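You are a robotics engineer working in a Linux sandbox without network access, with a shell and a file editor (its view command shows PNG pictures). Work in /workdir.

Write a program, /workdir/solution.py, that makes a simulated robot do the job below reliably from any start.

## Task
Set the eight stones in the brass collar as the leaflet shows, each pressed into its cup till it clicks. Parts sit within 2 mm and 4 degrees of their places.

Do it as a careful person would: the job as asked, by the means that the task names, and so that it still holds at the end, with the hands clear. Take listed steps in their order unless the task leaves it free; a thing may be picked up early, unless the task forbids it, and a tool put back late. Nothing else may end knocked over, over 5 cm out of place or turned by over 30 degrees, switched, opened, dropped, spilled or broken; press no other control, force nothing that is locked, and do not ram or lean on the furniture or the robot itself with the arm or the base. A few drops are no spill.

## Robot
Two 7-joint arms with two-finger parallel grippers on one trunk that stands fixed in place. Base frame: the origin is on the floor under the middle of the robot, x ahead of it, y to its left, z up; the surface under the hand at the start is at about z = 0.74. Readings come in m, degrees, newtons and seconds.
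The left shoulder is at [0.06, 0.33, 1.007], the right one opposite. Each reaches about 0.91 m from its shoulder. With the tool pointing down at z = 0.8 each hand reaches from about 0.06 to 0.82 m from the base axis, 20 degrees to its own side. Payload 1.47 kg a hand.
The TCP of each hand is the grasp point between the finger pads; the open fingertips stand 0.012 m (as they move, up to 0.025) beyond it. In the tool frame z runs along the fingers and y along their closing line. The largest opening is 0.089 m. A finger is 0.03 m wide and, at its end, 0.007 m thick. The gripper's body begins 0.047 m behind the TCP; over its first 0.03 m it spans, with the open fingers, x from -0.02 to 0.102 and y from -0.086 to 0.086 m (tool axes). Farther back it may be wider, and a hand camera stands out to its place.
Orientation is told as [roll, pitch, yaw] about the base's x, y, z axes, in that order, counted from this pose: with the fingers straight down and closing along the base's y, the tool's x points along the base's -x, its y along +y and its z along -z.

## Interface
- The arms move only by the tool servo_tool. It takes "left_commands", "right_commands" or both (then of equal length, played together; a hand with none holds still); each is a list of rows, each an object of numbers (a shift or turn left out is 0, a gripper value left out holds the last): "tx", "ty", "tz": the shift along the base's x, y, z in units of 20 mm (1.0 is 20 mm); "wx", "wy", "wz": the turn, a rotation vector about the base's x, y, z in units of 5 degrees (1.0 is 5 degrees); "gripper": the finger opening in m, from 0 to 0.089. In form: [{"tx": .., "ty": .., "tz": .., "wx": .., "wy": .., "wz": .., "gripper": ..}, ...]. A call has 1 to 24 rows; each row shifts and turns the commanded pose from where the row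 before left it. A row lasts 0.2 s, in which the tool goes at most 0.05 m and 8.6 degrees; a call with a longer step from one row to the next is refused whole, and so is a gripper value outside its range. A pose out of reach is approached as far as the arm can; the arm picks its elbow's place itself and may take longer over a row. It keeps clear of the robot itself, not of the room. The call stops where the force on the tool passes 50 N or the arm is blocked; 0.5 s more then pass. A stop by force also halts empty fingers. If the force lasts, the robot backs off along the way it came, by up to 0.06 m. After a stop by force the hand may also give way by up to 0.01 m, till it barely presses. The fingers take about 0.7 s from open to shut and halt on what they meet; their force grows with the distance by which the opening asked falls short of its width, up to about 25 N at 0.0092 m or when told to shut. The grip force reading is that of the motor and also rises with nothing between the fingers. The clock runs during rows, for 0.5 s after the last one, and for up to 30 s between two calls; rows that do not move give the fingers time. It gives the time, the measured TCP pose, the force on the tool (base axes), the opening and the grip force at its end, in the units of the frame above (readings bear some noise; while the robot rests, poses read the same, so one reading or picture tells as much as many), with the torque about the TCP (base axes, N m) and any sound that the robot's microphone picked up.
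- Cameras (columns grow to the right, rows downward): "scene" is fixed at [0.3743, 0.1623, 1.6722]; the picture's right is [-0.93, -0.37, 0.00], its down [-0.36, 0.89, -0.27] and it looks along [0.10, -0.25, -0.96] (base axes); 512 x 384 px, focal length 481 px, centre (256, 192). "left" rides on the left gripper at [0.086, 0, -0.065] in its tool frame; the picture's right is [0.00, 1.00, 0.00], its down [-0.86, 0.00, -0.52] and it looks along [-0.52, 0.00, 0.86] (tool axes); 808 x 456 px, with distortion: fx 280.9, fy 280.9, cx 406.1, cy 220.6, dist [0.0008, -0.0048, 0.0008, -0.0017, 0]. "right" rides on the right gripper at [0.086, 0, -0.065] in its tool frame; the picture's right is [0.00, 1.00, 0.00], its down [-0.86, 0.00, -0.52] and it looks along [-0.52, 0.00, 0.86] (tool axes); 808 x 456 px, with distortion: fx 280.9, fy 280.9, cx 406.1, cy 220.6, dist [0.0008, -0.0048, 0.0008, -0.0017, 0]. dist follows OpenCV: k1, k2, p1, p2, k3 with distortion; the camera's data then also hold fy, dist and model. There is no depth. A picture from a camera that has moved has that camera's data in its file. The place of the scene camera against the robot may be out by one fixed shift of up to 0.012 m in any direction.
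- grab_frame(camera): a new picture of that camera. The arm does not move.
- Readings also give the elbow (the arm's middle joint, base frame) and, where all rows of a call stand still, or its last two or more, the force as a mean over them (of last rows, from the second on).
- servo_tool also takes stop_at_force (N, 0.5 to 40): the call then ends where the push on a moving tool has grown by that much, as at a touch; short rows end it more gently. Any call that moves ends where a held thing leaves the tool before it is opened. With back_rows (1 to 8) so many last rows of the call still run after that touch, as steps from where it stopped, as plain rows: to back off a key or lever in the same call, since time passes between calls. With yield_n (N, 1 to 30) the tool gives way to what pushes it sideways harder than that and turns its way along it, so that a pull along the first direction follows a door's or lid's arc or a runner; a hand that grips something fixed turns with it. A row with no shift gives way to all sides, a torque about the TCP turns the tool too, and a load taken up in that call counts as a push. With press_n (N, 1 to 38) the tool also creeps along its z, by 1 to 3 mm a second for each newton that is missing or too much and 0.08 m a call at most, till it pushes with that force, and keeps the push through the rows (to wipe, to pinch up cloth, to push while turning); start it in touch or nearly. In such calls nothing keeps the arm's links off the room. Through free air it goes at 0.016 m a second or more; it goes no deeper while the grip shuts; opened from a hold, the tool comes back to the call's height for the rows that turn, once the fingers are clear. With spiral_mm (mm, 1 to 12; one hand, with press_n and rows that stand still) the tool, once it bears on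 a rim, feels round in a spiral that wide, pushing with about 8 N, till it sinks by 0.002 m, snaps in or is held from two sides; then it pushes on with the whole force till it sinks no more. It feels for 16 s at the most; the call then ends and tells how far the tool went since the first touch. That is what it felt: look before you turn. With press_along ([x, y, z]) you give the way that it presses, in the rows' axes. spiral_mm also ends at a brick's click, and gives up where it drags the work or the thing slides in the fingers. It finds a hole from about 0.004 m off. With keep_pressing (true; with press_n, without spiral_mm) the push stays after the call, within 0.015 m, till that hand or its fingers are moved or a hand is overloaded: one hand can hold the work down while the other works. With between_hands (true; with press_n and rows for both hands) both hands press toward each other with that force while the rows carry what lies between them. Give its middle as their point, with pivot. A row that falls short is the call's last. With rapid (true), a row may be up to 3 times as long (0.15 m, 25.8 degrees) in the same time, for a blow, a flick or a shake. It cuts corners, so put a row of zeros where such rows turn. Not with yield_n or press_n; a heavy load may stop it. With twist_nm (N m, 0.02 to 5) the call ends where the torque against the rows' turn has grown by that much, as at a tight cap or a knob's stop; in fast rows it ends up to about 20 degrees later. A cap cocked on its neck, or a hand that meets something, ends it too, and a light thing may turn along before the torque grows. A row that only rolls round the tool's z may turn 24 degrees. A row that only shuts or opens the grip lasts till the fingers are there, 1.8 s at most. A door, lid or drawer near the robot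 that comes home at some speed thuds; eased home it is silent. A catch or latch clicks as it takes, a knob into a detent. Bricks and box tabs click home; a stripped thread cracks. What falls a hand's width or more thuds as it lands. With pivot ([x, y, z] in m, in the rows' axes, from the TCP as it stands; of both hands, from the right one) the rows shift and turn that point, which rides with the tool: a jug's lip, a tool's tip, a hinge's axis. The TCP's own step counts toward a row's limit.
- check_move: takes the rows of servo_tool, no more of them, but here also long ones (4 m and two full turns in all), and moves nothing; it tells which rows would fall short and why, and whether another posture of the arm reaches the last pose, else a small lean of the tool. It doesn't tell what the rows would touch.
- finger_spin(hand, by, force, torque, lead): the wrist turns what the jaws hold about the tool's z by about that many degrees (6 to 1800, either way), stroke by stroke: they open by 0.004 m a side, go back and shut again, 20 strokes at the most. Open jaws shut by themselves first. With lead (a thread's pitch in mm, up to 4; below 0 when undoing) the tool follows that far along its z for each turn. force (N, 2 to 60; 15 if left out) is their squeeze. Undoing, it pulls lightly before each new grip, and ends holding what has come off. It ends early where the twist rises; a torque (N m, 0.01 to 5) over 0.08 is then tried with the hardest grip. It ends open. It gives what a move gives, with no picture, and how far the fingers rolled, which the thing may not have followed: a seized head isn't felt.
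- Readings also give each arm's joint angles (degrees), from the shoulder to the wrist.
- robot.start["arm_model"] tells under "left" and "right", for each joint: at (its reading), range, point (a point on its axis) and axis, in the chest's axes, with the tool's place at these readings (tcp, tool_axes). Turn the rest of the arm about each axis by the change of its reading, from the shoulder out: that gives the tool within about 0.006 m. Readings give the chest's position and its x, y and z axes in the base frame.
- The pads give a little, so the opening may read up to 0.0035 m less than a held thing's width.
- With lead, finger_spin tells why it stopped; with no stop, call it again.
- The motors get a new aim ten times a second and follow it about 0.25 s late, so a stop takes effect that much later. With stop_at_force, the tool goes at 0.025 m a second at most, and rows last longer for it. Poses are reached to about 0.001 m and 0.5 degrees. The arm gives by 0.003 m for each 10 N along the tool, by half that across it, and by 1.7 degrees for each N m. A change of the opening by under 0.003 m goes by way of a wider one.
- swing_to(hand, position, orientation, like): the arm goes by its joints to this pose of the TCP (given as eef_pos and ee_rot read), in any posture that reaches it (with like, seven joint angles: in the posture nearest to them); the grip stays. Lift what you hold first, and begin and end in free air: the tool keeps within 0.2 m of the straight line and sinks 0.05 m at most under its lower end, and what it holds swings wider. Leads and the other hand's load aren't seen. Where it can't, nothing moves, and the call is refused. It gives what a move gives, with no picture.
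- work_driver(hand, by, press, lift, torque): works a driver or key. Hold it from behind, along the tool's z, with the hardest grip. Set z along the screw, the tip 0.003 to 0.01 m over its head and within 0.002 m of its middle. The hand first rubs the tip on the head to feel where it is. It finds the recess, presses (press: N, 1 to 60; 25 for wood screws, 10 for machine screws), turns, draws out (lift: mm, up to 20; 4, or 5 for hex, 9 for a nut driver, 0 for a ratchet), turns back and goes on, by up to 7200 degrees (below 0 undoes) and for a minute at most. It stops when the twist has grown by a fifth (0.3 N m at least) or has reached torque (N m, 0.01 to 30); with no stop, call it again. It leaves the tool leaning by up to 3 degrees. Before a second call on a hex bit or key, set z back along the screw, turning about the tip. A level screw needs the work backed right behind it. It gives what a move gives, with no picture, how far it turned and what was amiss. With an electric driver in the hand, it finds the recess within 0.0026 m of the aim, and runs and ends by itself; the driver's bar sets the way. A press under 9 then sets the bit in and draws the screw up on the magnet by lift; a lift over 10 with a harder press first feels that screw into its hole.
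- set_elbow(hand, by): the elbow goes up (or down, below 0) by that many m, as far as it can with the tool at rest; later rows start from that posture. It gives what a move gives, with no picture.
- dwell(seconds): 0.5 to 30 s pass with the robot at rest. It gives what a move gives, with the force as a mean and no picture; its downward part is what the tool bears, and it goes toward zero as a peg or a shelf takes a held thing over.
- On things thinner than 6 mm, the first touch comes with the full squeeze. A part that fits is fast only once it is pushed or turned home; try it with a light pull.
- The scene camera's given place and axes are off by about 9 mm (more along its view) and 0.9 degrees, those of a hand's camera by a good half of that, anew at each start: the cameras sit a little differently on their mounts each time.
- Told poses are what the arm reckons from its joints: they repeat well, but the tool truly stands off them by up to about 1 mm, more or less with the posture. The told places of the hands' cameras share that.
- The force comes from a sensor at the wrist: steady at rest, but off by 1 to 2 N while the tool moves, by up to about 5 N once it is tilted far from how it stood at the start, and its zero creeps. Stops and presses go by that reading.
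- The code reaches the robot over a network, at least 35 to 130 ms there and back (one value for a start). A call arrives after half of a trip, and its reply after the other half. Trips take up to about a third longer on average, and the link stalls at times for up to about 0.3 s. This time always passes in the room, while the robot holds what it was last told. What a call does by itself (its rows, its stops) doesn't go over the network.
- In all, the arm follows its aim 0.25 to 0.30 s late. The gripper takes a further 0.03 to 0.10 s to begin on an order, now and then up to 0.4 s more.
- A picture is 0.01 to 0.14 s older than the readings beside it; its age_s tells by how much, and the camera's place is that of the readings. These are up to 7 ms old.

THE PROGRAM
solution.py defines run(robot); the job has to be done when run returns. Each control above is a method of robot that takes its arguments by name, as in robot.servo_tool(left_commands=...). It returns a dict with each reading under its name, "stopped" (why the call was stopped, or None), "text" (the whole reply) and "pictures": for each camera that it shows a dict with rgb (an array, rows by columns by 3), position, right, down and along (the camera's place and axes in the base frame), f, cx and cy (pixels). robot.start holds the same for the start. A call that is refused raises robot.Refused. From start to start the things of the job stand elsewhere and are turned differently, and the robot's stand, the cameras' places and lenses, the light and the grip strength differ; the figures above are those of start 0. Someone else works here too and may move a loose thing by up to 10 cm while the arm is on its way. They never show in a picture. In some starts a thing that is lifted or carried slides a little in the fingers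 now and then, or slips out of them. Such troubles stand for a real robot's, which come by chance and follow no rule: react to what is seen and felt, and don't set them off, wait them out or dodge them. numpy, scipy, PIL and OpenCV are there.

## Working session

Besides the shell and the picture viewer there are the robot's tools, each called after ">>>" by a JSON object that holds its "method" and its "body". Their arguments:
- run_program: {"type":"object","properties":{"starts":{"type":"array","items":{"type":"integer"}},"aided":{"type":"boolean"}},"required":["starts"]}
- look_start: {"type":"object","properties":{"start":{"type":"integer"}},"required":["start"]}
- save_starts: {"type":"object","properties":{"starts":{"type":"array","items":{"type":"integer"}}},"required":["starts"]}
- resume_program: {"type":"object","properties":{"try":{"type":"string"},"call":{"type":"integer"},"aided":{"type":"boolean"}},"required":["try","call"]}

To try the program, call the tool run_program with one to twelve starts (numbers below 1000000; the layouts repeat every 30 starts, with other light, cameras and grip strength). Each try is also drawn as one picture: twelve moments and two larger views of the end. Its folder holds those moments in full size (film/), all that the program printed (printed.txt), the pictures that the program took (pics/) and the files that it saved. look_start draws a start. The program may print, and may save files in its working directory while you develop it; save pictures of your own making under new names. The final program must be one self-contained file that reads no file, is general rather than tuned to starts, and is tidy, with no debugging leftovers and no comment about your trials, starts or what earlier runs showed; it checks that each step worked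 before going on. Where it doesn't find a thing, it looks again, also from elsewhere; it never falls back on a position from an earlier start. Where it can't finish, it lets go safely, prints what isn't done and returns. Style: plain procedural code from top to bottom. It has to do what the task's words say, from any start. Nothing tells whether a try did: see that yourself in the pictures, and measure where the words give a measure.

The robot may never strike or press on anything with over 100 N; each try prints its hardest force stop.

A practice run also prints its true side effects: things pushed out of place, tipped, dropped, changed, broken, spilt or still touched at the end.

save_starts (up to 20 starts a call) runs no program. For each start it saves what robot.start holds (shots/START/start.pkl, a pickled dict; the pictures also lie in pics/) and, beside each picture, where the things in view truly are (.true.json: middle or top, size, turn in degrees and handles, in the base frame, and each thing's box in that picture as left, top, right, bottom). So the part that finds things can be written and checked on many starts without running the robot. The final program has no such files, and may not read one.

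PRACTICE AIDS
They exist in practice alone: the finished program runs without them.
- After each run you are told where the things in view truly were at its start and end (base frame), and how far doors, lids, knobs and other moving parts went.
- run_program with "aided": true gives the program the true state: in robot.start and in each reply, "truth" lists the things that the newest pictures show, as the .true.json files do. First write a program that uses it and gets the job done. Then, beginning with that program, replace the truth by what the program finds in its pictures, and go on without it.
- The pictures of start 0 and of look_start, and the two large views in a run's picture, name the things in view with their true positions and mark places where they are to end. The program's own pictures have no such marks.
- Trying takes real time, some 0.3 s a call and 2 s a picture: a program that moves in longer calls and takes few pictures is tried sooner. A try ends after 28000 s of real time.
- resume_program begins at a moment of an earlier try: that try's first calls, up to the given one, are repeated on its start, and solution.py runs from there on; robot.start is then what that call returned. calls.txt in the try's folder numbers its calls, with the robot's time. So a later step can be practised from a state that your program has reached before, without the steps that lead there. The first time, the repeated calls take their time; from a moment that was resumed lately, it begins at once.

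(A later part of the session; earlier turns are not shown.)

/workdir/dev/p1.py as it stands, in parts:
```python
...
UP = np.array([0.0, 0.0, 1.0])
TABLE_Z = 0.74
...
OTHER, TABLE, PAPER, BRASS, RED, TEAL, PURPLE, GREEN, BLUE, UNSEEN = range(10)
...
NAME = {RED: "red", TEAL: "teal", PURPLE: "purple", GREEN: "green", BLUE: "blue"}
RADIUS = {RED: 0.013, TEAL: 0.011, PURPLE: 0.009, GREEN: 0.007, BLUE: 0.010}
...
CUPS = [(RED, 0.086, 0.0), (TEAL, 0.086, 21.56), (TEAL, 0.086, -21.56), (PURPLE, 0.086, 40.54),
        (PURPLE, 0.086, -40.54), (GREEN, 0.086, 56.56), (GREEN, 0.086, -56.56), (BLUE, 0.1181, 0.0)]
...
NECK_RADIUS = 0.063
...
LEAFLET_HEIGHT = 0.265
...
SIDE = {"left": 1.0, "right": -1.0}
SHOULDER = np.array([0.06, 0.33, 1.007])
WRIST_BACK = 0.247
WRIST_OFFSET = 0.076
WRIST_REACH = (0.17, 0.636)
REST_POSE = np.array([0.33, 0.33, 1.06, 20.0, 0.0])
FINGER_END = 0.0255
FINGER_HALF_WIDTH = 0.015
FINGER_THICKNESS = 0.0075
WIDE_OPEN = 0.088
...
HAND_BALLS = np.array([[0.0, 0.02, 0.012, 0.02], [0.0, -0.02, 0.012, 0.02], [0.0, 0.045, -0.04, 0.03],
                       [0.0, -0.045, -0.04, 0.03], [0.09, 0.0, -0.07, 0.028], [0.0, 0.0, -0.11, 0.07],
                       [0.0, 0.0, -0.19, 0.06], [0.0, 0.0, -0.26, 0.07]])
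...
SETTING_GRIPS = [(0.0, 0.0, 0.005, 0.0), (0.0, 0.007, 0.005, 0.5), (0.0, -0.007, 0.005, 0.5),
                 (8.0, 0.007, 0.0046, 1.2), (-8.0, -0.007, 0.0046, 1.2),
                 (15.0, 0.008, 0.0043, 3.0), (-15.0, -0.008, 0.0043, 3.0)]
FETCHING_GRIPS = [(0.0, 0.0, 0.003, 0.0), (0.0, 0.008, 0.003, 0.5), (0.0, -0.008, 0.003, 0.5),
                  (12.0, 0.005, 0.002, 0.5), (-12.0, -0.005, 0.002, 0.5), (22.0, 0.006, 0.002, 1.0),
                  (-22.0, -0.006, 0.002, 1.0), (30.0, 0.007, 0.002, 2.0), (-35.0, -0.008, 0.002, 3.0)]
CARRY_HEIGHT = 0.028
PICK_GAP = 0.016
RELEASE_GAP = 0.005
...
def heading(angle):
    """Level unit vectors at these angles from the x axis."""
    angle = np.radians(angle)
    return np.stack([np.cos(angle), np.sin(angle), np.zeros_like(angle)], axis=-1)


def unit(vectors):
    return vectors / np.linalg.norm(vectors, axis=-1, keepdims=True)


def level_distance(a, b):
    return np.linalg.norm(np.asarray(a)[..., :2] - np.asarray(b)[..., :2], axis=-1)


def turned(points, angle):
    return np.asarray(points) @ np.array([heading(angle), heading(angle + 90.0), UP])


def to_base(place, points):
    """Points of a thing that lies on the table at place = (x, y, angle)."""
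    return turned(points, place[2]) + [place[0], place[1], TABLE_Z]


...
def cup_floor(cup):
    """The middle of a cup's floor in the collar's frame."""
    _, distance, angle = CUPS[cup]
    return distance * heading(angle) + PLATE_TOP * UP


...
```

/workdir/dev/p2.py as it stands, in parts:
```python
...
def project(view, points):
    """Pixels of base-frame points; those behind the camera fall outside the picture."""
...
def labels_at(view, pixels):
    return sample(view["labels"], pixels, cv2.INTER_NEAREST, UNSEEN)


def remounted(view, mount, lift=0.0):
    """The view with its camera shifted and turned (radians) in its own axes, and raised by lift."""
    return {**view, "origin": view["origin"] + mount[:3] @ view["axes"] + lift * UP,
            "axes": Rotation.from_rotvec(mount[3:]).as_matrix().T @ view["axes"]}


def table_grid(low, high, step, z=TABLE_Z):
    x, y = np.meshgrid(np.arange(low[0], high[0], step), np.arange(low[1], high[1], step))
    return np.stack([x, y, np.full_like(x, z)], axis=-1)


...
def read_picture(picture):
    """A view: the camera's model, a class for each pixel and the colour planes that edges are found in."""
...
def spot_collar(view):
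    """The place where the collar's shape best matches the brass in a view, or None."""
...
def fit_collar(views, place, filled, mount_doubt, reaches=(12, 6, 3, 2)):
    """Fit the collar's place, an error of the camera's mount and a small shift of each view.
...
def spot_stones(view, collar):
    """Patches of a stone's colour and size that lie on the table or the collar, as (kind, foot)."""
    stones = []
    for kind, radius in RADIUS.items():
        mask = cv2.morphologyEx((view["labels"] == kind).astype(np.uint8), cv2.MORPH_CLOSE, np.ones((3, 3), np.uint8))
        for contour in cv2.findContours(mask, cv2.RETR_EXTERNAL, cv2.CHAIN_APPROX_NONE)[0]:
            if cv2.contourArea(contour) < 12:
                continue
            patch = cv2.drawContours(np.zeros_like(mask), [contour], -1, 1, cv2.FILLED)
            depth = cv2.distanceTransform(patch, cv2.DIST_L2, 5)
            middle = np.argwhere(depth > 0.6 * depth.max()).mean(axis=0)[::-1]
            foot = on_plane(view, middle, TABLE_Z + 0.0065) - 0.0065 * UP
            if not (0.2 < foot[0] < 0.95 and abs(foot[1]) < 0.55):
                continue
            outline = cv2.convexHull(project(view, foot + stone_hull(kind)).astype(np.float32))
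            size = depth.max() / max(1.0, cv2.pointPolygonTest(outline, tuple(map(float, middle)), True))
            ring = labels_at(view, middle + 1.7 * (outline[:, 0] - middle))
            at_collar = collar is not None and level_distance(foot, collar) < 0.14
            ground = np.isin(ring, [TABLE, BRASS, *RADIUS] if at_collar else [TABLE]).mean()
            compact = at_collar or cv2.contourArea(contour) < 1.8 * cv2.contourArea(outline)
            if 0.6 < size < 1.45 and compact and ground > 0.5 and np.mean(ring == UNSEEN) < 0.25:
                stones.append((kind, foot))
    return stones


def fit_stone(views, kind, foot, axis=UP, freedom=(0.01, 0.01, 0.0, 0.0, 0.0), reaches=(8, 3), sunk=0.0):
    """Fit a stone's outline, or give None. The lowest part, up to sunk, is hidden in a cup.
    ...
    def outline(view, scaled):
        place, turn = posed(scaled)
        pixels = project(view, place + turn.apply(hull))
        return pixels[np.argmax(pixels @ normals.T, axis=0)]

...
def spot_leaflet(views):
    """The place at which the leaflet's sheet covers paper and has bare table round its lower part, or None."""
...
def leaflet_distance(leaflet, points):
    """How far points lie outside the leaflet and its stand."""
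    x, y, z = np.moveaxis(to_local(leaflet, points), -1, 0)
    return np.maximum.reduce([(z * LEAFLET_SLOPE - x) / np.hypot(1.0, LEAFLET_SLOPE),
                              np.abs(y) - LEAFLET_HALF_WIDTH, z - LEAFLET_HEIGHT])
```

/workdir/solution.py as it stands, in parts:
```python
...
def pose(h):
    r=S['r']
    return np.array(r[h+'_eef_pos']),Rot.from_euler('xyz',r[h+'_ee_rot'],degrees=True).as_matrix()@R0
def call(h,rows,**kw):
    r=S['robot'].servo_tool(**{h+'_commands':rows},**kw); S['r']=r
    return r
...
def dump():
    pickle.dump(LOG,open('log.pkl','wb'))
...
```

View /workdir/dev/a.png

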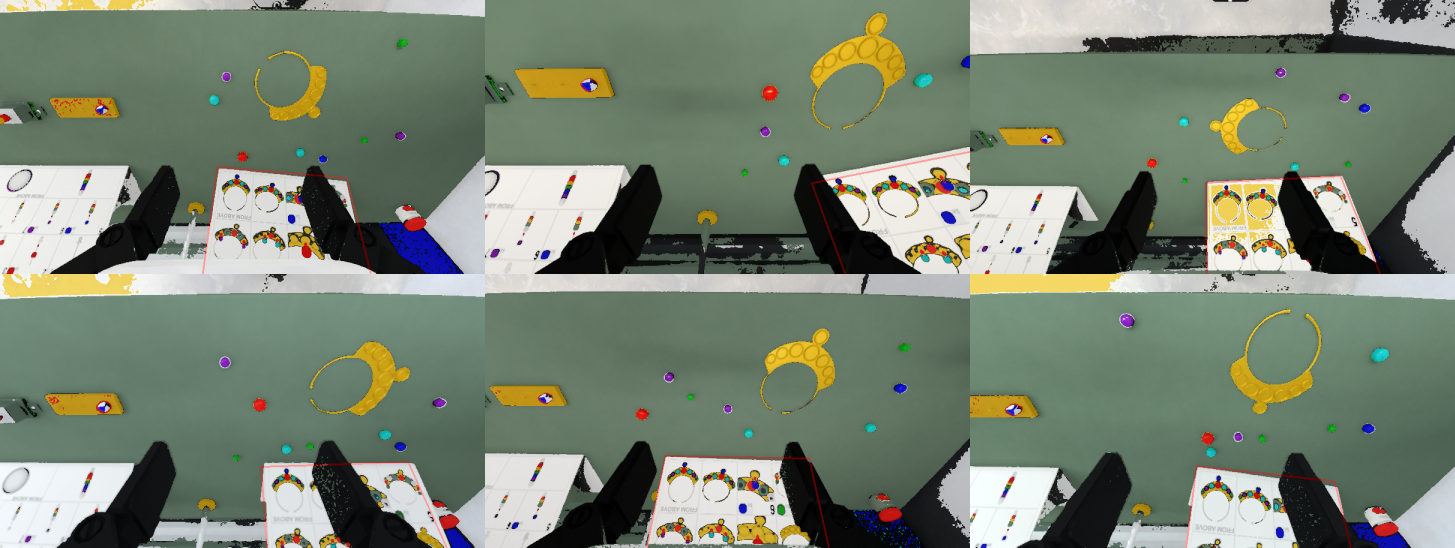

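```bash
cd /workdir/dev; python3 - <<'E'
s=open('p2.py').read()
s=s.replace('''            if 0.6 < size < 1.45 and compact and ground > 0.5 and np.mean(ring == UNSEEN) < 0.25:
''','''            if 0.6 < size < 1.45 and compact and ground > 0.5 and np.isin(ring, [PAPER, UNSEEN]).mean() < 0.15:
''')
s=s.replace('''            ring = labels_at(view, middle + 1.7 * (outline[:, 0] - middle))
''','''            spokes = outline[:, 0] - middle
            spokes = np.linspace(spokes, np.roll(spokes, 1, axis=0), 3, endpoint=False)
            ring = labels_at(view, middle + 1.5 * spokes + 3 * unit(spokes))
''')
open('p2.py','w').write(s)
E
cat > p3.py <<'E'
# ---------------------------------------------------------------- where a hand can go

def tool_axes(pose):
    """The tool's axes, as columns, at one pose or at many."""
    pose = np.asarray(pose)
    ahead, left = heading(pose[..., 3]), heading(pose[..., 3] + 90.0)
    sin, cos = np.sin(np.radians(pose[..., 4:])), np.cos(np.radians(pose[..., 4:]))
    return np.stack([-cos * ahead - sin * UP, left, sin * ahead - cos * UP], axis=-1)


def shifted(pose, shift):
    return pose + np.append(shift, [0.0, 0.0])


def shoulder(hand):
    return SHOULDER * [1.0, SIDE[hand], 1.0]


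def mirrored(hand, pose):
    """A pose of the left hand, or its mirror image for the right one."""
    return np.asarray(pose) * [1.0, SIDE[hand], 1.0, SIDE[hand], 1.0]


def other_hand(hand):
    return "right" if hand == "left" else "left"


def bearing(hand, points):
    offset = np.asarray(points)[..., :2] - shoulder(hand)[:2]
    return np.degrees(np.arctan2(offset[..., 1], offset[..., 0]))


def leaflet_clearance(job, poses):
    balls = poses[:, None, :3] + np.swapaxes(tool_axes(poses) @ HAND_BALLS[:, :3].T, 1, 2)
    return (leaflet_distance(job["leaflet"], balls) - HAND_BALLS[:, 3]).min(axis=1)


def pose_prices(job, hand, poses):
    """How awkward each pose is; infinite if it is out of reach or too near the leaflet or the resting hand."""
    along = tool_axes(poses)[:, :, 2]
    wrist = poses[:, :3] - WRIST_BACK * along
    arm = wrist - shoulder(hand)
    axial = (arm * along).sum(axis=1)
    reach = np.hypot(axial, np.linalg.norm(arm - axial[:, None] * along, axis=1) - WRIST_OFFSET)
    twist = SIDE[hand] * (poses[:, 3] - bearing(hand, wrist))
    clearance = leaflet_clearance(job, poses)
    apart = level_distance(wrist, mirrored(other_hand(hand), REST_POSE))
    allowed = ((WRIST_REACH[0] < reach) & (reach < WRIST_REACH[1]) & (20 < twist) & (twist < 335)
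               & (clearance > 0.012) & (apart > 0.21))
    price = (60 * np.maximum(0, reach - 0.605) + 15 * np.maximum(0, 0.24 - reach) + 10 * np.maximum(0, 0.27 - apart)
             + 40 * np.maximum(0, 0.045 - clearance) + 0.002 * np.abs(twist - 60) + 0.004 * np.maximum(0, twist - 200))
    return np.where(allowed, price, np.inf)


def grip_poses(foot, grip, yaws):
    """The poses, one for each yaw, at which the fingers hold a stone that has its foot here."""
    tilt, across, height, _ = grip
    poses = np.column_stack([np.zeros((len(yaws), 3)), yaws, np.full(len(yaws), tilt)])
    slant = np.sin(np.radians(tilt))
    edge = foot + (height + FINGER_HALF_WIDTH * abs(slant) - across * slant) * UP
    poses[:, :3] = edge - tool_axes(poses) @ [across, 0.0, FINGER_END]
    return poses


def finger_clearance(poses, inner, outer, discs):
    """The level gap between the discs (x, y, radius) and the fingers while they open from inner to outer."""
    if not len(discs):
        return np.full(len(poses), 1.0)
    offsets = discs[:, :2] - (poses[:, :3] + tool_axes(poses)[:, :, 2] * (FINGER_END - 0.003))[:, None, :2]
    across = np.abs((offsets * heading(poses[:, 3:4])[..., :2]).sum(axis=2))
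    closing = np.abs((offsets * heading(poses[:, 3:4] + 90.0)[..., :2]).sum(axis=2))
    beyond = np.maximum(inner / 2 - closing, closing - outer / 2 - FINGER_THICKNESS)
    return (np.hypot(np.maximum(across - FINGER_HALF_WIDTH, 0), np.maximum(beyond, 0)) - discs[:, 2]).min(axis=1)


def obstacles(job, but=None, with_collar=True):
    """Discs (x, y, radius) that cover the stones, but one, and the raised parts of the collar."""
    discs = [(*stone["foot"][:2], RADIUS[stone["kind"]] + 0.002) for stone in job["loose"] if stone is not but]
    for cup, (kind, _, _) in enumerate(CUPS):
        if with_collar or cup in job["filled"]:
            discs.append((*to_base(job["collar"], cup_floor(cup))[:2], RADIUS[kind] + 0.003 * with_collar))
    if with_collar:
        wire = to_base(job["collar"], NECK_RADIUS * heading(np.arange(0.0, 360.0, 8.0)))
        discs += [(x, y, 0.003) for x, y, _ in wire]
    return np.array(discs)


def grip_options(job, hand, grip, kind, foot, gap, discs):
    """The poses at which a hand can hold a stone at this place and open by gap, and their prices."""
    poses = grip_poses(foot, grip, bearing(hand, foot) + SIDE[hand] * np.arange(12.0, 345.0, 3.0))
    clearance = finger_clearance(poses, 2 * RADIUS[kind], 2 * RADIUS[kind] + gap, discs)
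    crowding = np.where(clearance > 0.001, 500 * np.maximum(0, 0.0045 - clearance), np.inf)
    return poses, pose_prices(job, hand, poses) + crowding + 10 * np.maximum(0, 0.015 - clearance)


def plan_carry(job, stone, goal, cup=None, hands=tuple(SIDE)):
    """The cheapest way for one hand to bring a stone to a goal on the table, or to a cup at that goal."""
    best = {"price": np.inf}
    around_stone, around_goal = obstacles(job, stone), obstacles(job, stone, cup is None)
    for hand, grip in itertools.product(hands, FETCHING_GRIPS if cup is None else SETTING_GRIPS):
        picks, pick_prices = grip_options(job, hand, grip, stone["kind"], stone["foot"], PICK_GAP, around_stone)
        puts, put_prices = grip_options(job, hand, grip, stone["kind"], goal, RELEASE_GAP, around_goal)
        prices = grip[3] + pick_prices[:, None] + put_prices + 0.001 * np.abs(picks[:, 3:4] - puts[:, 3])
        pick, put = np.unravel_index(np.argmin(prices), prices.shape)
        if prices[pick, put] < best["price"]:
            best = {"price": prices[pick, put], "hand": hand, "grip": grip, "stone": stone, "cup": cup,
                    "pick": picks[pick], "put": puts[put]}
    return best


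def free_spots(job, near, but=None):
    """Places on the bare table, well clear of all things, the nearest first."""
    spots = job["bare"]
    discs = obstacles(job, but)
    gaps = (level_distance(spots[:, None], discs) - discs[:, 2]).min(axis=1)
    spots = spots[(gaps > 0.045) & (leaflet_distance(job["leaflet"], spots) > 0.07)]
    return spots[np.argsort(level_distance(spots, near))]


def plan_stone(job, stone):
    """Bring a stone straight to a free cup of its size, or else first to a place from which that is easy."""
    cups = [cup for cup, (kind, _, _) in enumerate(CUPS) if kind == stone["kind"] and cup not in job["filled"]]

    def straight(start):
        return min((plan_carry(job, start, to_base(job["collar"], cup_floor(cup)), cup) for cup in cups),
                   key=lambda plan: plan["price"])

    best = straight(stone)
    if best["price"] > 2.5:
        for spot in free_spots(job, (0.48, 0.0), stone)[:36:3]:
            plan = plan_carry(job, stone, spot)
            plan["price"] += 2.0 + straight({**stone, "foot": spot})["price"] + level_distance(spot, stone["foot"])
            if plan["price"] < best["price"]:
                best = plan
    return best


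# ---------------------------------------------------------------- moving

def measured_pose(job, hand):
    reading = job["reading"]
    turn = Rotation.from_euler("xyz", reading[hand + "_ee_rot"], degrees=True).as_matrix()
    return np.array(reading[hand + "_eef_pos"]), turn @ tool_axes(np.zeros(5))


def hand_pose(job, hand):
    """The measured pose, with its yaw counted the way the wrist is wound."""
    position, axes = measured_pose(job, hand)
    yaw = np.degrees(np.arctan2(-axes[0, 1], axes[1, 1]))
    wound = bearing(hand, position) + SIDE[hand] * (job["reading"][hand + "_joint angles"][6] + 180.0)
    yaw += 360.0 * np.round((wound - yaw) / 360.0)
    return np.array([*position, yaw, np.degrees(np.arctan2(-axes[2, 0], -axes[2, 2]))])


def servo(job, hand, rows, **options):
    job["reading"] = job["robot"].servo_tool(**{hand + "_commands": rows}, **options)
    job["sounds"] += str(job["reading"].get("heard", ""))
    return not job["reading"]["stopped"] and "out of reach" not in job["reading"]["text"]


def move(job, hand, pose, step=0.04, opening=None, **options):
    """Go straight to a pose. Tells whether the hand went all the way."""
    position, axes = job["aim"][hand]
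    first = hand_pose(job, hand)
    count = int(max(np.linalg.norm(pose[:3] - position) / step, np.hypot(*(pose[3:] - first[3:])) / 7.0)) + 1
    rows = []
    for waypoint in np.linspace(np.append(position, first[3:]), pose, count + 1)[1:]:
        turn = Rotation.from_matrix(tool_axes(waypoint) @ axes.T).as_rotvec(degrees=True)
        parts = int(np.linalg.norm(turn) / 8.5) + 1
        values = np.append((waypoint[:3] - position) / 0.02, turn / 5.0) / parts
        rows += [dict(zip(("tx", "ty", "tz", "wx", "wy", "wz"), values.tolist())) for _ in range(parts)]
        position, axes = waypoint[:3], tool_axes(waypoint)
    if opening is not None:
        rows[0]["gripper"] = opening
    arrived = all(servo(job, hand, rows[i:i + 24], **options) for i in range(0, len(rows), 24))
    job["aim"][hand] = (position, axes) if arrived else measured_pose(job, hand)
    return arrived


def settle(job, hand, pose, tolerance=0.0004):
    """In free air, nudge the hand till its readings agree with the pose."""
    for _ in range(4):
        position, axes = measured_pose(job, hand)
        lean = np.degrees(Rotation.from_matrix(tool_axes(pose) @ axes.T).magnitude())
        if np.linalg.norm(position - pose[:3]) < tolerance and lean < 0.5:
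            job["aim"][hand] = pose[:3], tool_axes(pose)
            return
        job["aim"][hand] = position, (axes if lean >= 0.5 else tool_axes(pose))
        if not move(job, hand, pose, 0.004, stop_at_force=8):
            return


def rise(job, hand, height=CARRY_HEIGHT + 0.005):
    """Go straight up till the fingertips are this high over the table."""
    pose = hand_pose(job, hand)
    axes = tool_axes(pose)
    lowest = pose[2] + FINGER_END * axes[2, 2] - FINGER_HALF_WIDTH * abs(axes[2, 0])
    lack = TABLE_Z + height - lowest
    return lack < 0.004 or move(job, hand, shifted(pose, lack * UP), 0.012)


def travel(job, hand, pose, opening=None):
    """Go to a pose above the stones, round the leaflet if need be, after the other hand has made room."""
    if job["busy"] not in (None, hand):
        rest(job, job["busy"])
    job["busy"] = hand
    if not rise(job, hand):
        return False
    first = hand_pose(job, hand)
    routes = [[pose]]
    for back in (0.05, 0.1, 0.16, 0.24):
        ends = [np.append(max(min(end[0], 0.4), end[0] - back), end[1:]) for end in (first, pose)]
        routes += [[ends[0], pose], [ends[1], pose], [*ends, pose]]
    gaps = [leaflet_clearance(job, np.linspace([first, *route[:-1]], route, 25).reshape(-1, 5)).min() for route in routes]
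    enough = min(0.03, max(gaps) - 0.002)
    route = next(route for route, gap in zip(routes, gaps) if gap >= enough)
    if not all(move(job, hand, waypoint, opening=opening) for waypoint in route):
        return False
    settle(job, hand, pose, 0.002)
    return True


def rest(job, hand):
    rise(job, hand, 0.07)
    travel(job, hand, mirrored(hand, REST_POSE), WIDE_OPEN)
    job["busy"] = None


def set_fingers(job, hand, opening):
    servo(job, hand, [{"gripper": opening}])


def holds(job, hand, kind):
    return -0.004 < job["reading"][hand + "_width"] - 2 * RADIUS[kind] < 0.002


def ease_off(job, hand):
    """Stop pushing: aim at where the hand is."""
    move(job, hand, hand_pose(job, hand), 0.004)


def release(job, hand, kind):
    ease_off(job, hand)
    set_fingers(job, hand, 2 * RADIUS[kind] + RELEASE_GAP)
    rise(job, hand, 0.045)


E
cat > p4.py <<'E'
# ---------------------------------------------------------------- looking round

def raw_view(job, hand):
    return read_picture(job["robot"].grab_frame(camera=hand)["pictures"][hand])


def look(job, hand):
    return remounted(raw_view(job, hand), job["mount"][hand])


def update_collar(job, view):
    """Measure the collar in a view, seeking it afresh if it has been moved. Gives the fit, or None."""
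    doubt = [0.0007] * 3 + [0.003] * 3
    fit = None if job["collar"] is None else fit_collar([view], job["collar"], job["filled"], doubt)
    if fit is None:
        place = spot_collar(view)
        fit = None if place is None else fit_collar([view], place, job["filled"], doubt)
    if fit is not None:
        job["collar"] = fit["place"]
        note('collar', fit['place'] * [1000, 1000, 1], fit['mount'] * 1000, fit['edges'], fit['miss'])  # DEV
    else: note('collar NOT FOUND')  # DEV
    return fit


def update_stones(job, view):
    """Bring the list of loose stones up to date with a view."""
    def gone(stone):
        around = stone["foot"] + 0.007 * UP + np.vstack([r * heading(np.arange(0.0, 360.0, 30.0)) for r in (0.003, 0.01)])
        return (labels_at(view, project(view, around)) == TABLE).all()

    def is_set(kind, foot):
        return any(CUPS[cup][0] == kind and level_distance(foot, to_base(job["collar"], cup_floor(cup))) < 0.014
                   for cup in job["filled"])

    earlier = [stone for stone in job["loose"] if not gone(stone)]
    fresh = []
    for kind, foot in spot_stones(view, job["collar"]):
        if is_set(kind, foot) or leaflet_distance(job["leaflet"], np.linspace(foot, view["origin"], 40)).min() < -0.005:
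            continue
        stone = {"kind": kind, "foot": foot, "range": np.linalg.norm(foot - view["origin"])}
        same = [old for old in earlier if old["kind"] == kind
                and level_distance(old["foot"], foot) < 0.008 + 0.025 * (old["range"] + stone["range"])]
        earlier = [old for old in earlier if not any(old is match for match in same)]
        fresh.append(min([stone, *same], key=lambda seen: seen["range"] + 0.05 * (seen is not stone)))
    job["loose"] = fresh + earlier


def lookouts():
    """Hands and poses from which the table is searched, the widest views first."""
    for pose in ((0.44, 0.2, 1.06, 5.0, 0.0), (0.56, 0.3, 1.06, 25.0, 0.0), (0.45, 0.02, 0.95, 0.0, 0.0),
                 (0.38, 0.28, 0.92, 20.0, -10.0), (0.52, 0.3, 0.93, 80.0, 0.0), (0.68, 0.3, 1.08, 60.0, 0.0)):
        for hand in SIDE:
            yield hand, mirrored(hand, pose)


def first_survey(job):
    """Find the leaflet and the collar. Gives the pictures that were used, with their hands, or None."""
    shots = [(hand, read_picture(job["robot"].start["pictures"][hand])) for hand in SIDE]
    for count, (hand, pose) in enumerate(lookouts()):
        if job["leaflet"] is not None:
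            travel(job, hand, pose)
        elif pose[2] > TABLE_Z + LEAFLET_HEIGHT + 0.04:
            rise(job, hand, LEAFLET_HEIGHT + 0.02)
            move(job, hand, pose)
        else:
            continue
        shots.append((hand, raw_view(job, hand)))
        if count % 2 == 0:
            continue
        if job["leaflet"] is None:
            job["leaflet"] = spot_leaflet([view for _, view in shots])
        fits = []
        for _, view in shots[-2:]:
            place = spot_collar(view)
            fits.append(None if place is None else fit_collar([view], place, [], [0.005] * 3 + [0.01] * 3))
        if any(fits):
            job["collar"] = max(filter(None, fits), key=lambda fit: fit["edges"])["place"]
        if job["collar"] is not None and job["leaflet"] is not None:
            return shots
    return None


def collar_viewpoint(job, hand, twist):
    """A pose, with the wrist wound by about twist, from which the whole collar is seen close up, or None."""
    middle = to_base(job["collar"], [0.04, 0.0, 0.0])
    poses, prices = [], []
    for turn, height, back, aside in itertools.product((0, -15, 15), (0.09, 0.13, 0.18), (-0.04, 0, 0.04, 0.08),
                                                       np.arange(-0.15, 0.16, 0.05)):
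        yaw = bearing(hand, middle) + SIDE[hand] * (twist + turn)
        if -0.3 * height < back < 1.1 * height - 0.07:
            poses.append([*(middle + height * UP + turned([0.02 - back, aside, 0.0], yaw)), yaw, 0.0])
            prices.append(0.02 * abs(turn) + 30 * (height + abs(back) + abs(aside)))
    prices = np.array(prices) + pose_prices(job, hand, np.array(poses))
    return np.array(poses[np.argmin(prices)]) if np.isfinite(prices.min()) else None


def calibrate(job, hand):
    """Learn how a hand's camera sits on its mount from views of the collar from several sides."""
    doubt = [0.005] * 3 + [0.01] * 3
    for _ in range(3):
        views = []
        for twist in (35, 100, 165):
            pose = collar_viewpoint(job, hand, twist)
            if pose is None or not travel(job, hand, pose, WIDE_OPEN):
                continue
            view = raw_view(job, hand)
            place = spot_collar(view)
            if place is not None:
                job["collar"] = place
                views.append(view)
        fit = fit_collar(views, job["collar"], job["filled"], doubt, (20, 12, 6, 3, 2)) if views else None
        if fit is not None:
            job["mount"][hand], job["collar"] = fit["mount"], fit["place"]
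            note('cal', hand, len(views), fit['place'] * [1000, 1000, 1], fit['mount'] * 1000, fit['edges'], fit['miss'], [np.linalg.norm(remounted(a, fit['mount'])['origin'] - b['origin']) * 1000 for a, b in zip(views, fit['views'])])  # DEV
            return True
        note('CAL FAILED')  # DEV
    return False


def bare_table(views):
    """Points in the middle of the table, well inside its edge."""
    spots = table_grid((0.34, -0.24), (0.68, 0.25), 0.02).reshape(-1, 3)
    shown = [np.any([labels_at(view, project(view, spots - [back, 0.0, 0.0])) == TABLE for view in views], axis=0)
             for back in (0.0, 0.02, 0.04, 0.06)]
    return spots[np.all(shown, axis=0)]


def search(job, found):
    """Look at the table from one place after another till found() holds."""
    for hand, pose in lookouts():
        if np.isfinite(pose_prices(job, hand, pose[None])[0]) and travel(job, hand, pose, WIDE_OPEN):
            view = look(job, hand)
            update_collar(job, view)
            update_stones(job, view)
            if found():
                return True
    return False


# ---------------------------------------------------------------- handling a stone

def best_plan(job, kind):
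    plans = [plan_stone(job, stone) for stone in job["loose"] if stone["kind"] == kind]
    plans = [plan for plan in plans if np.isfinite(plan["price"])]
    return min(plans, key=lambda plan: plan["price"] + 0.3 * (plan["hand"] != job["busy"]), default=None)


def pick(job, plan):
    """Take the planned stone. Gives its foot and axis in the camera's frame, or None if it is not in the hand."""
    hand, kind, pose = plan["hand"], plan["stone"]["kind"], plan["pick"]
    if not travel(job, hand, shifted(pose, 0.04 * UP), 2 * RADIUS[kind] + PICK_GAP):
        return None
    view = look(job, hand)
    update_stones(job, view)
    stone = fit_stone([view], kind, plan["stone"]["foot"], reaches=(16, 8, 3))
    note('stone', stone and (stone['foot'] * 1000, (stone['foot'] - plan['stone']['foot']) * 1000, stone['miss'], stone['seen']))  # DEV
    job["loose"] = [other for other in job["loose"] if other is not plan["stone"]]
    if stone is None or stone["seen"] < 0.6:
        return None
    job["loose"] = [other for other in job["loose"] if level_distance(other["foot"], stone["foot"]) > RADIUS[kind]]
    pose = grip_poses(stone["foot"], plan["grip"], pose[3:4])[0]
    move(job, hand, shifted(pose, 0.02 * UP), 0.015)
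    if not move(job, hand, pose, 0.005, stop_at_force=5):
        rise(job, hand)
        return None
    settle(job, hand, pose, 0.0006)
    set_fingers(job, hand, 2 * RADIUS[kind] + 0.004)
    set_fingers(job, hand, 0.0)
    view = look(job, hand)
    held = fit_stone([view], kind, stone["foot"]) if holds(job, hand, kind) else None
    note('held', job['reading'][hand + '_width'], held and ((held['foot'] - measured_pose(job, hand)[0]) @ tool_axes(pose) * 1000, (held['foot'] - stone['foot']) @ tool_axes(pose) * 1000, held['miss'], held['seen']))  # DEV
    if held is None:
        release(job, hand, kind)
        return None
    return {"kind": kind, "foot": view["axes"] @ (held["foot"] - view["origin"]), "axis": view["axes"] @ UP}


def put_down(job, hand, kind, pose):
    """Stand the held stone on the table."""
    if travel(job, hand, shifted(pose, CARRY_HEIGHT * UP)):
        move(job, hand, shifted(pose, 0.012 * UP), 0.01)
    low = hand_pose(job, hand)
    low[2] = pose[2] - 0.001
    if job["reading"][hand + "_width"] > 0.004:
        move(job, hand, low, 0.002, stop_at_force=3)
    release(job, hand, kind)
    update_stones(job, look(job, hand))


def line_up(job, hand, held, cup, height):
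    """Look at the stone in the hand and at its cup. Gives the pose at which the stone is that high over the cup."""
    view = look(job, hand)
    fit = update_collar(job, view)
    if fit is None:
        return None
    view = fit["views"][0]
    expected = view["origin"] + held["foot"] @ view["axes"]
    stone = fit_stone([view], held["kind"], expected, held["axis"] @ view["axes"])
    pose = hand_pose(job, hand)
    note('inhand', stone and ((stone['foot'] - expected) @ tool_axes(pose) * 1000, stone['miss'], stone['seen']), 'to cup', (to_base(job["collar"], cup_floor(cup)) - expected) @ tool_axes(pose) * 1000)  # DEV
    if stone is None or level_distance(stone["foot"], expected) > 0.001:
        return None
    return shifted(pose, to_base(job["collar"], cup_floor(cup)) + height * UP - expected)


def insert(job, plan, held):
    """Carry the held stone to its cup and press it in. Tells whether it clicked."""
    hand, cup = plan["hand"], plan["cup"]
    if not travel(job, hand, shifted(plan["put"], CARRY_HEIGHT * UP)):
        return False
    pose = line_up(job, hand, held, cup, 0.007)
    if pose is None:
        return False
    move(job, hand, shifted(pose, 0.012 * UP), 0.01)
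    move(job, hand, pose, 0.005, stop_at_force=5)
    pose = line_up(job, hand, held, cup, 0.006)
    if pose is None:
        return False
    settle(job, hand, pose)
    job["sounds"] = ""
    for depth in (0.003, 0.006, 0.01):
        move(job, hand, shifted(pose, -(0.006 + depth) * UP), 0.0015)
        note('press', depth, job['sounds'], (measured_pose(job, hand)[0] - pose[:3] + 0.006 * UP) * 1000, job['reading'][hand + '_ft_force'])  # DEV
        if "snap" in job["sounds"]:
            return True
    return False


def set_stone(job, kind):
    """Set one stone of this kind in a free cup. Tells whether that worked."""
    for _ in range(6):
        plan = best_plan(job, kind)
        if plan is None:
            if not search(job, lambda: best_plan(job, kind) is not None):
                return False
            continue
        hand = plan["hand"]
        note('PLAN', NAME[kind], hand, plan['cup'], plan['grip'], plan['price'], plan['pick'], plan['put'])  # DEV
        held = pick(job, plan)
        if held is None:
            continue
        if plan["cup"] is None:
            put_down(job, hand, kind, plan["put"])
        elif insert(job, plan, held):
            release(job, hand, kind)
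            job["filled"].append(plan["cup"])
            fit = update_collar(job, look(job, hand))
            if fit:  # DEV
                c = to_base(job["collar"], cup_floor(plan['cup'])); s = fit_stone(fit['views'], kind, c, sunk=0.003)  # DEV
                note('seated', s and ((s['foot'] - c) @ tool_axes(plan['put']) * 1000, s['miss'], s['seen']))  # DEV
            return True
        else:
            note('INSERT FAILED')  # DEV
            put_down(job, hand, kind, plan["pick"])
    return False


def run(robot):
    robot = wrap(robot)  # DEV
    job = {"robot": robot, "reading": robot.start, "sounds": "", "busy": None, "leaflet": None, "collar": None,
           "loose": [], "filled": [], "mount": {hand: np.zeros(6) for hand in SIDE}}
    job["aim"] = {hand: measured_pose(job, hand) for hand in SIDE}
    robot.job = job  # DEV
    shots = first_survey(job)
    if shots is None:
        print("Not done: the collar or the leaflet was not found, so no stone is set.")
        return
    rest(job, "right")
    for hand in SIDE:
        calibrate(job, hand)
    views = [remounted(view, job["mount"][hand]) for hand, view in shots]
    job["leaflet"] = spot_leaflet(views)
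    job["bare"] = bare_table(views)
    for view in views:
        update_stones(job, view)
    note('loose', [(NAME[s['kind']], s['foot'][:2] * 1000) for s in job['loose']])  # DEV
    for kind, _, _ in CUPS:
        if not set_stone(job, kind):
            print("Not done:", NAME[kind])
    rest(job, job["busy"])
    print("set", len(job["filled"]))
E
cat > devlog.py <<'E'
import pickle,numpy as np,time
N=[0]
def fmt(a):
    if isinstance(a,(float,np.floating)): return f'{a:.3f}'.rstrip('0') if abs(a)<1 else f'{a:.1f}'
    if isinstance(a,(list,tuple,np.ndarray)): return '['+' '.join(fmt(x) for x in a)+']'
    return str(a)
def note(*a):
    with open('notes.txt','a') as f: f.write(f'{N[0]} '+' '.join(fmt(x) for x in a)+'\n')
class wrap:
    def __init__(s,r): s.r=r;s.start=r.start;s.Refused=r.Refused;s.job=None
    def __getattr__(s,n):
        def f(**k):
            N[0]+=1
            r=getattr(s.r,n)(**k)
            d={a:b for a,b in r.items() if a!='pictures'}
            j={a:b for a,b in s.job.items() if a in('mount','collar','filled','leaflet','loose')} if n=='grab_frame' else None
            with open('calls.pkl','ab') as fh: pickle.dump((N[0],n,k,d,j),fh)
            if n!='grab_frame':
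                ex=[l for l in r['text'].split('\n') if not l.startswith(('t:','left_','right_','chest','left joints','right joints'))]
                if ex and ex!=['heard: snap']: note('   !',n,[e[:150] for e in ex])
            return r
        return f
E
cat > build.sh <<'E'
cd /workdir/dev
cat p1.py p2.py p3.py p4.py > all.py
(cat all.py; echo; echo "def note(*a): pass") > core.py
if [ "$1" = final ]; then grep -v '# DEV$' all.py > ../solution.py; else (cat all.py; echo; cat devlog.py) > ../solution.py; fi
python3 -m py_compile ../solution.py
E
sh build.sh
```

```text
(no output)
```

>>> {"method": "run_program", "body": {"starts": [0], "aided": true}}

```text
start 0: the program ran to its end; ended at 819 s after 699 calls; force stops 0; side effects: none; picture: runs/006_start0/film.png
truly, at the start (base frame, m): brass collar middle [0.459, -0.058, 0.743], turned 140.0 degrees; red carnelian stone middle [0.656, -0.179, 0.748], turned -137.0 degrees; teal turquoise stone middle [0.639, -0.01, 0.747], turned -60.0 degrees; teal turquoise stone middle [0.479, -0.248, 0.747], turned 101.0 degrees; purple amethyst stone middle [0.424, -0.216, 0.747], turned -45.0 degrees; purple amethyst stone middle [0.58, 0.259, 0.747], turned -20.0 degrees; green malachite stone middle [0.595, 0.163, 0.746], turned -41.0 degrees; green malachite stone middle [0.352, 0.154, 0.746], turned -17.0 degrees; blue lapis stone middle [0.664, 0.063, 0.747], turned -114.0 degrees
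truly, at the end (base frame, m): brass collar middle [0.458, -0.058, 0.743], turned 139.0 degrees; red carnelian stone middle [0.613, -0.102, 0.748], turned -136.0 degrees; teal turquoise stone middle [0.512, -0.045, 0.749], turned -56.0 degrees; teal turquoise stone middle [0.467, -0.028, 0.749], turned 139.0 degrees; purple amethyst stone middle [0.416, -0.208, 0.747], turned -50.0 degrees; purple amethyst stone middle [0.58, 0.259, 0.747], turned -20.0 degrees; green malachite stone middle [0.603, 0.161, 0.746], turned -38.0 degrees; green malachite stone middle [0.52, -0.096, 0.749], turned -29.0 degrees; blue lapis stone middle [0.513, 0.004, 0.749], turned -126.0 degrees; chipped bead middle [0.5, -0.52, 0.758], turned -90.0 degrees; bead board middle [0.5, -0.57, 0.75], turned -90.0 degrees
Not done: red
Not done: teal
Not done: purple
Not done: purple
Not done: green
set 3
```

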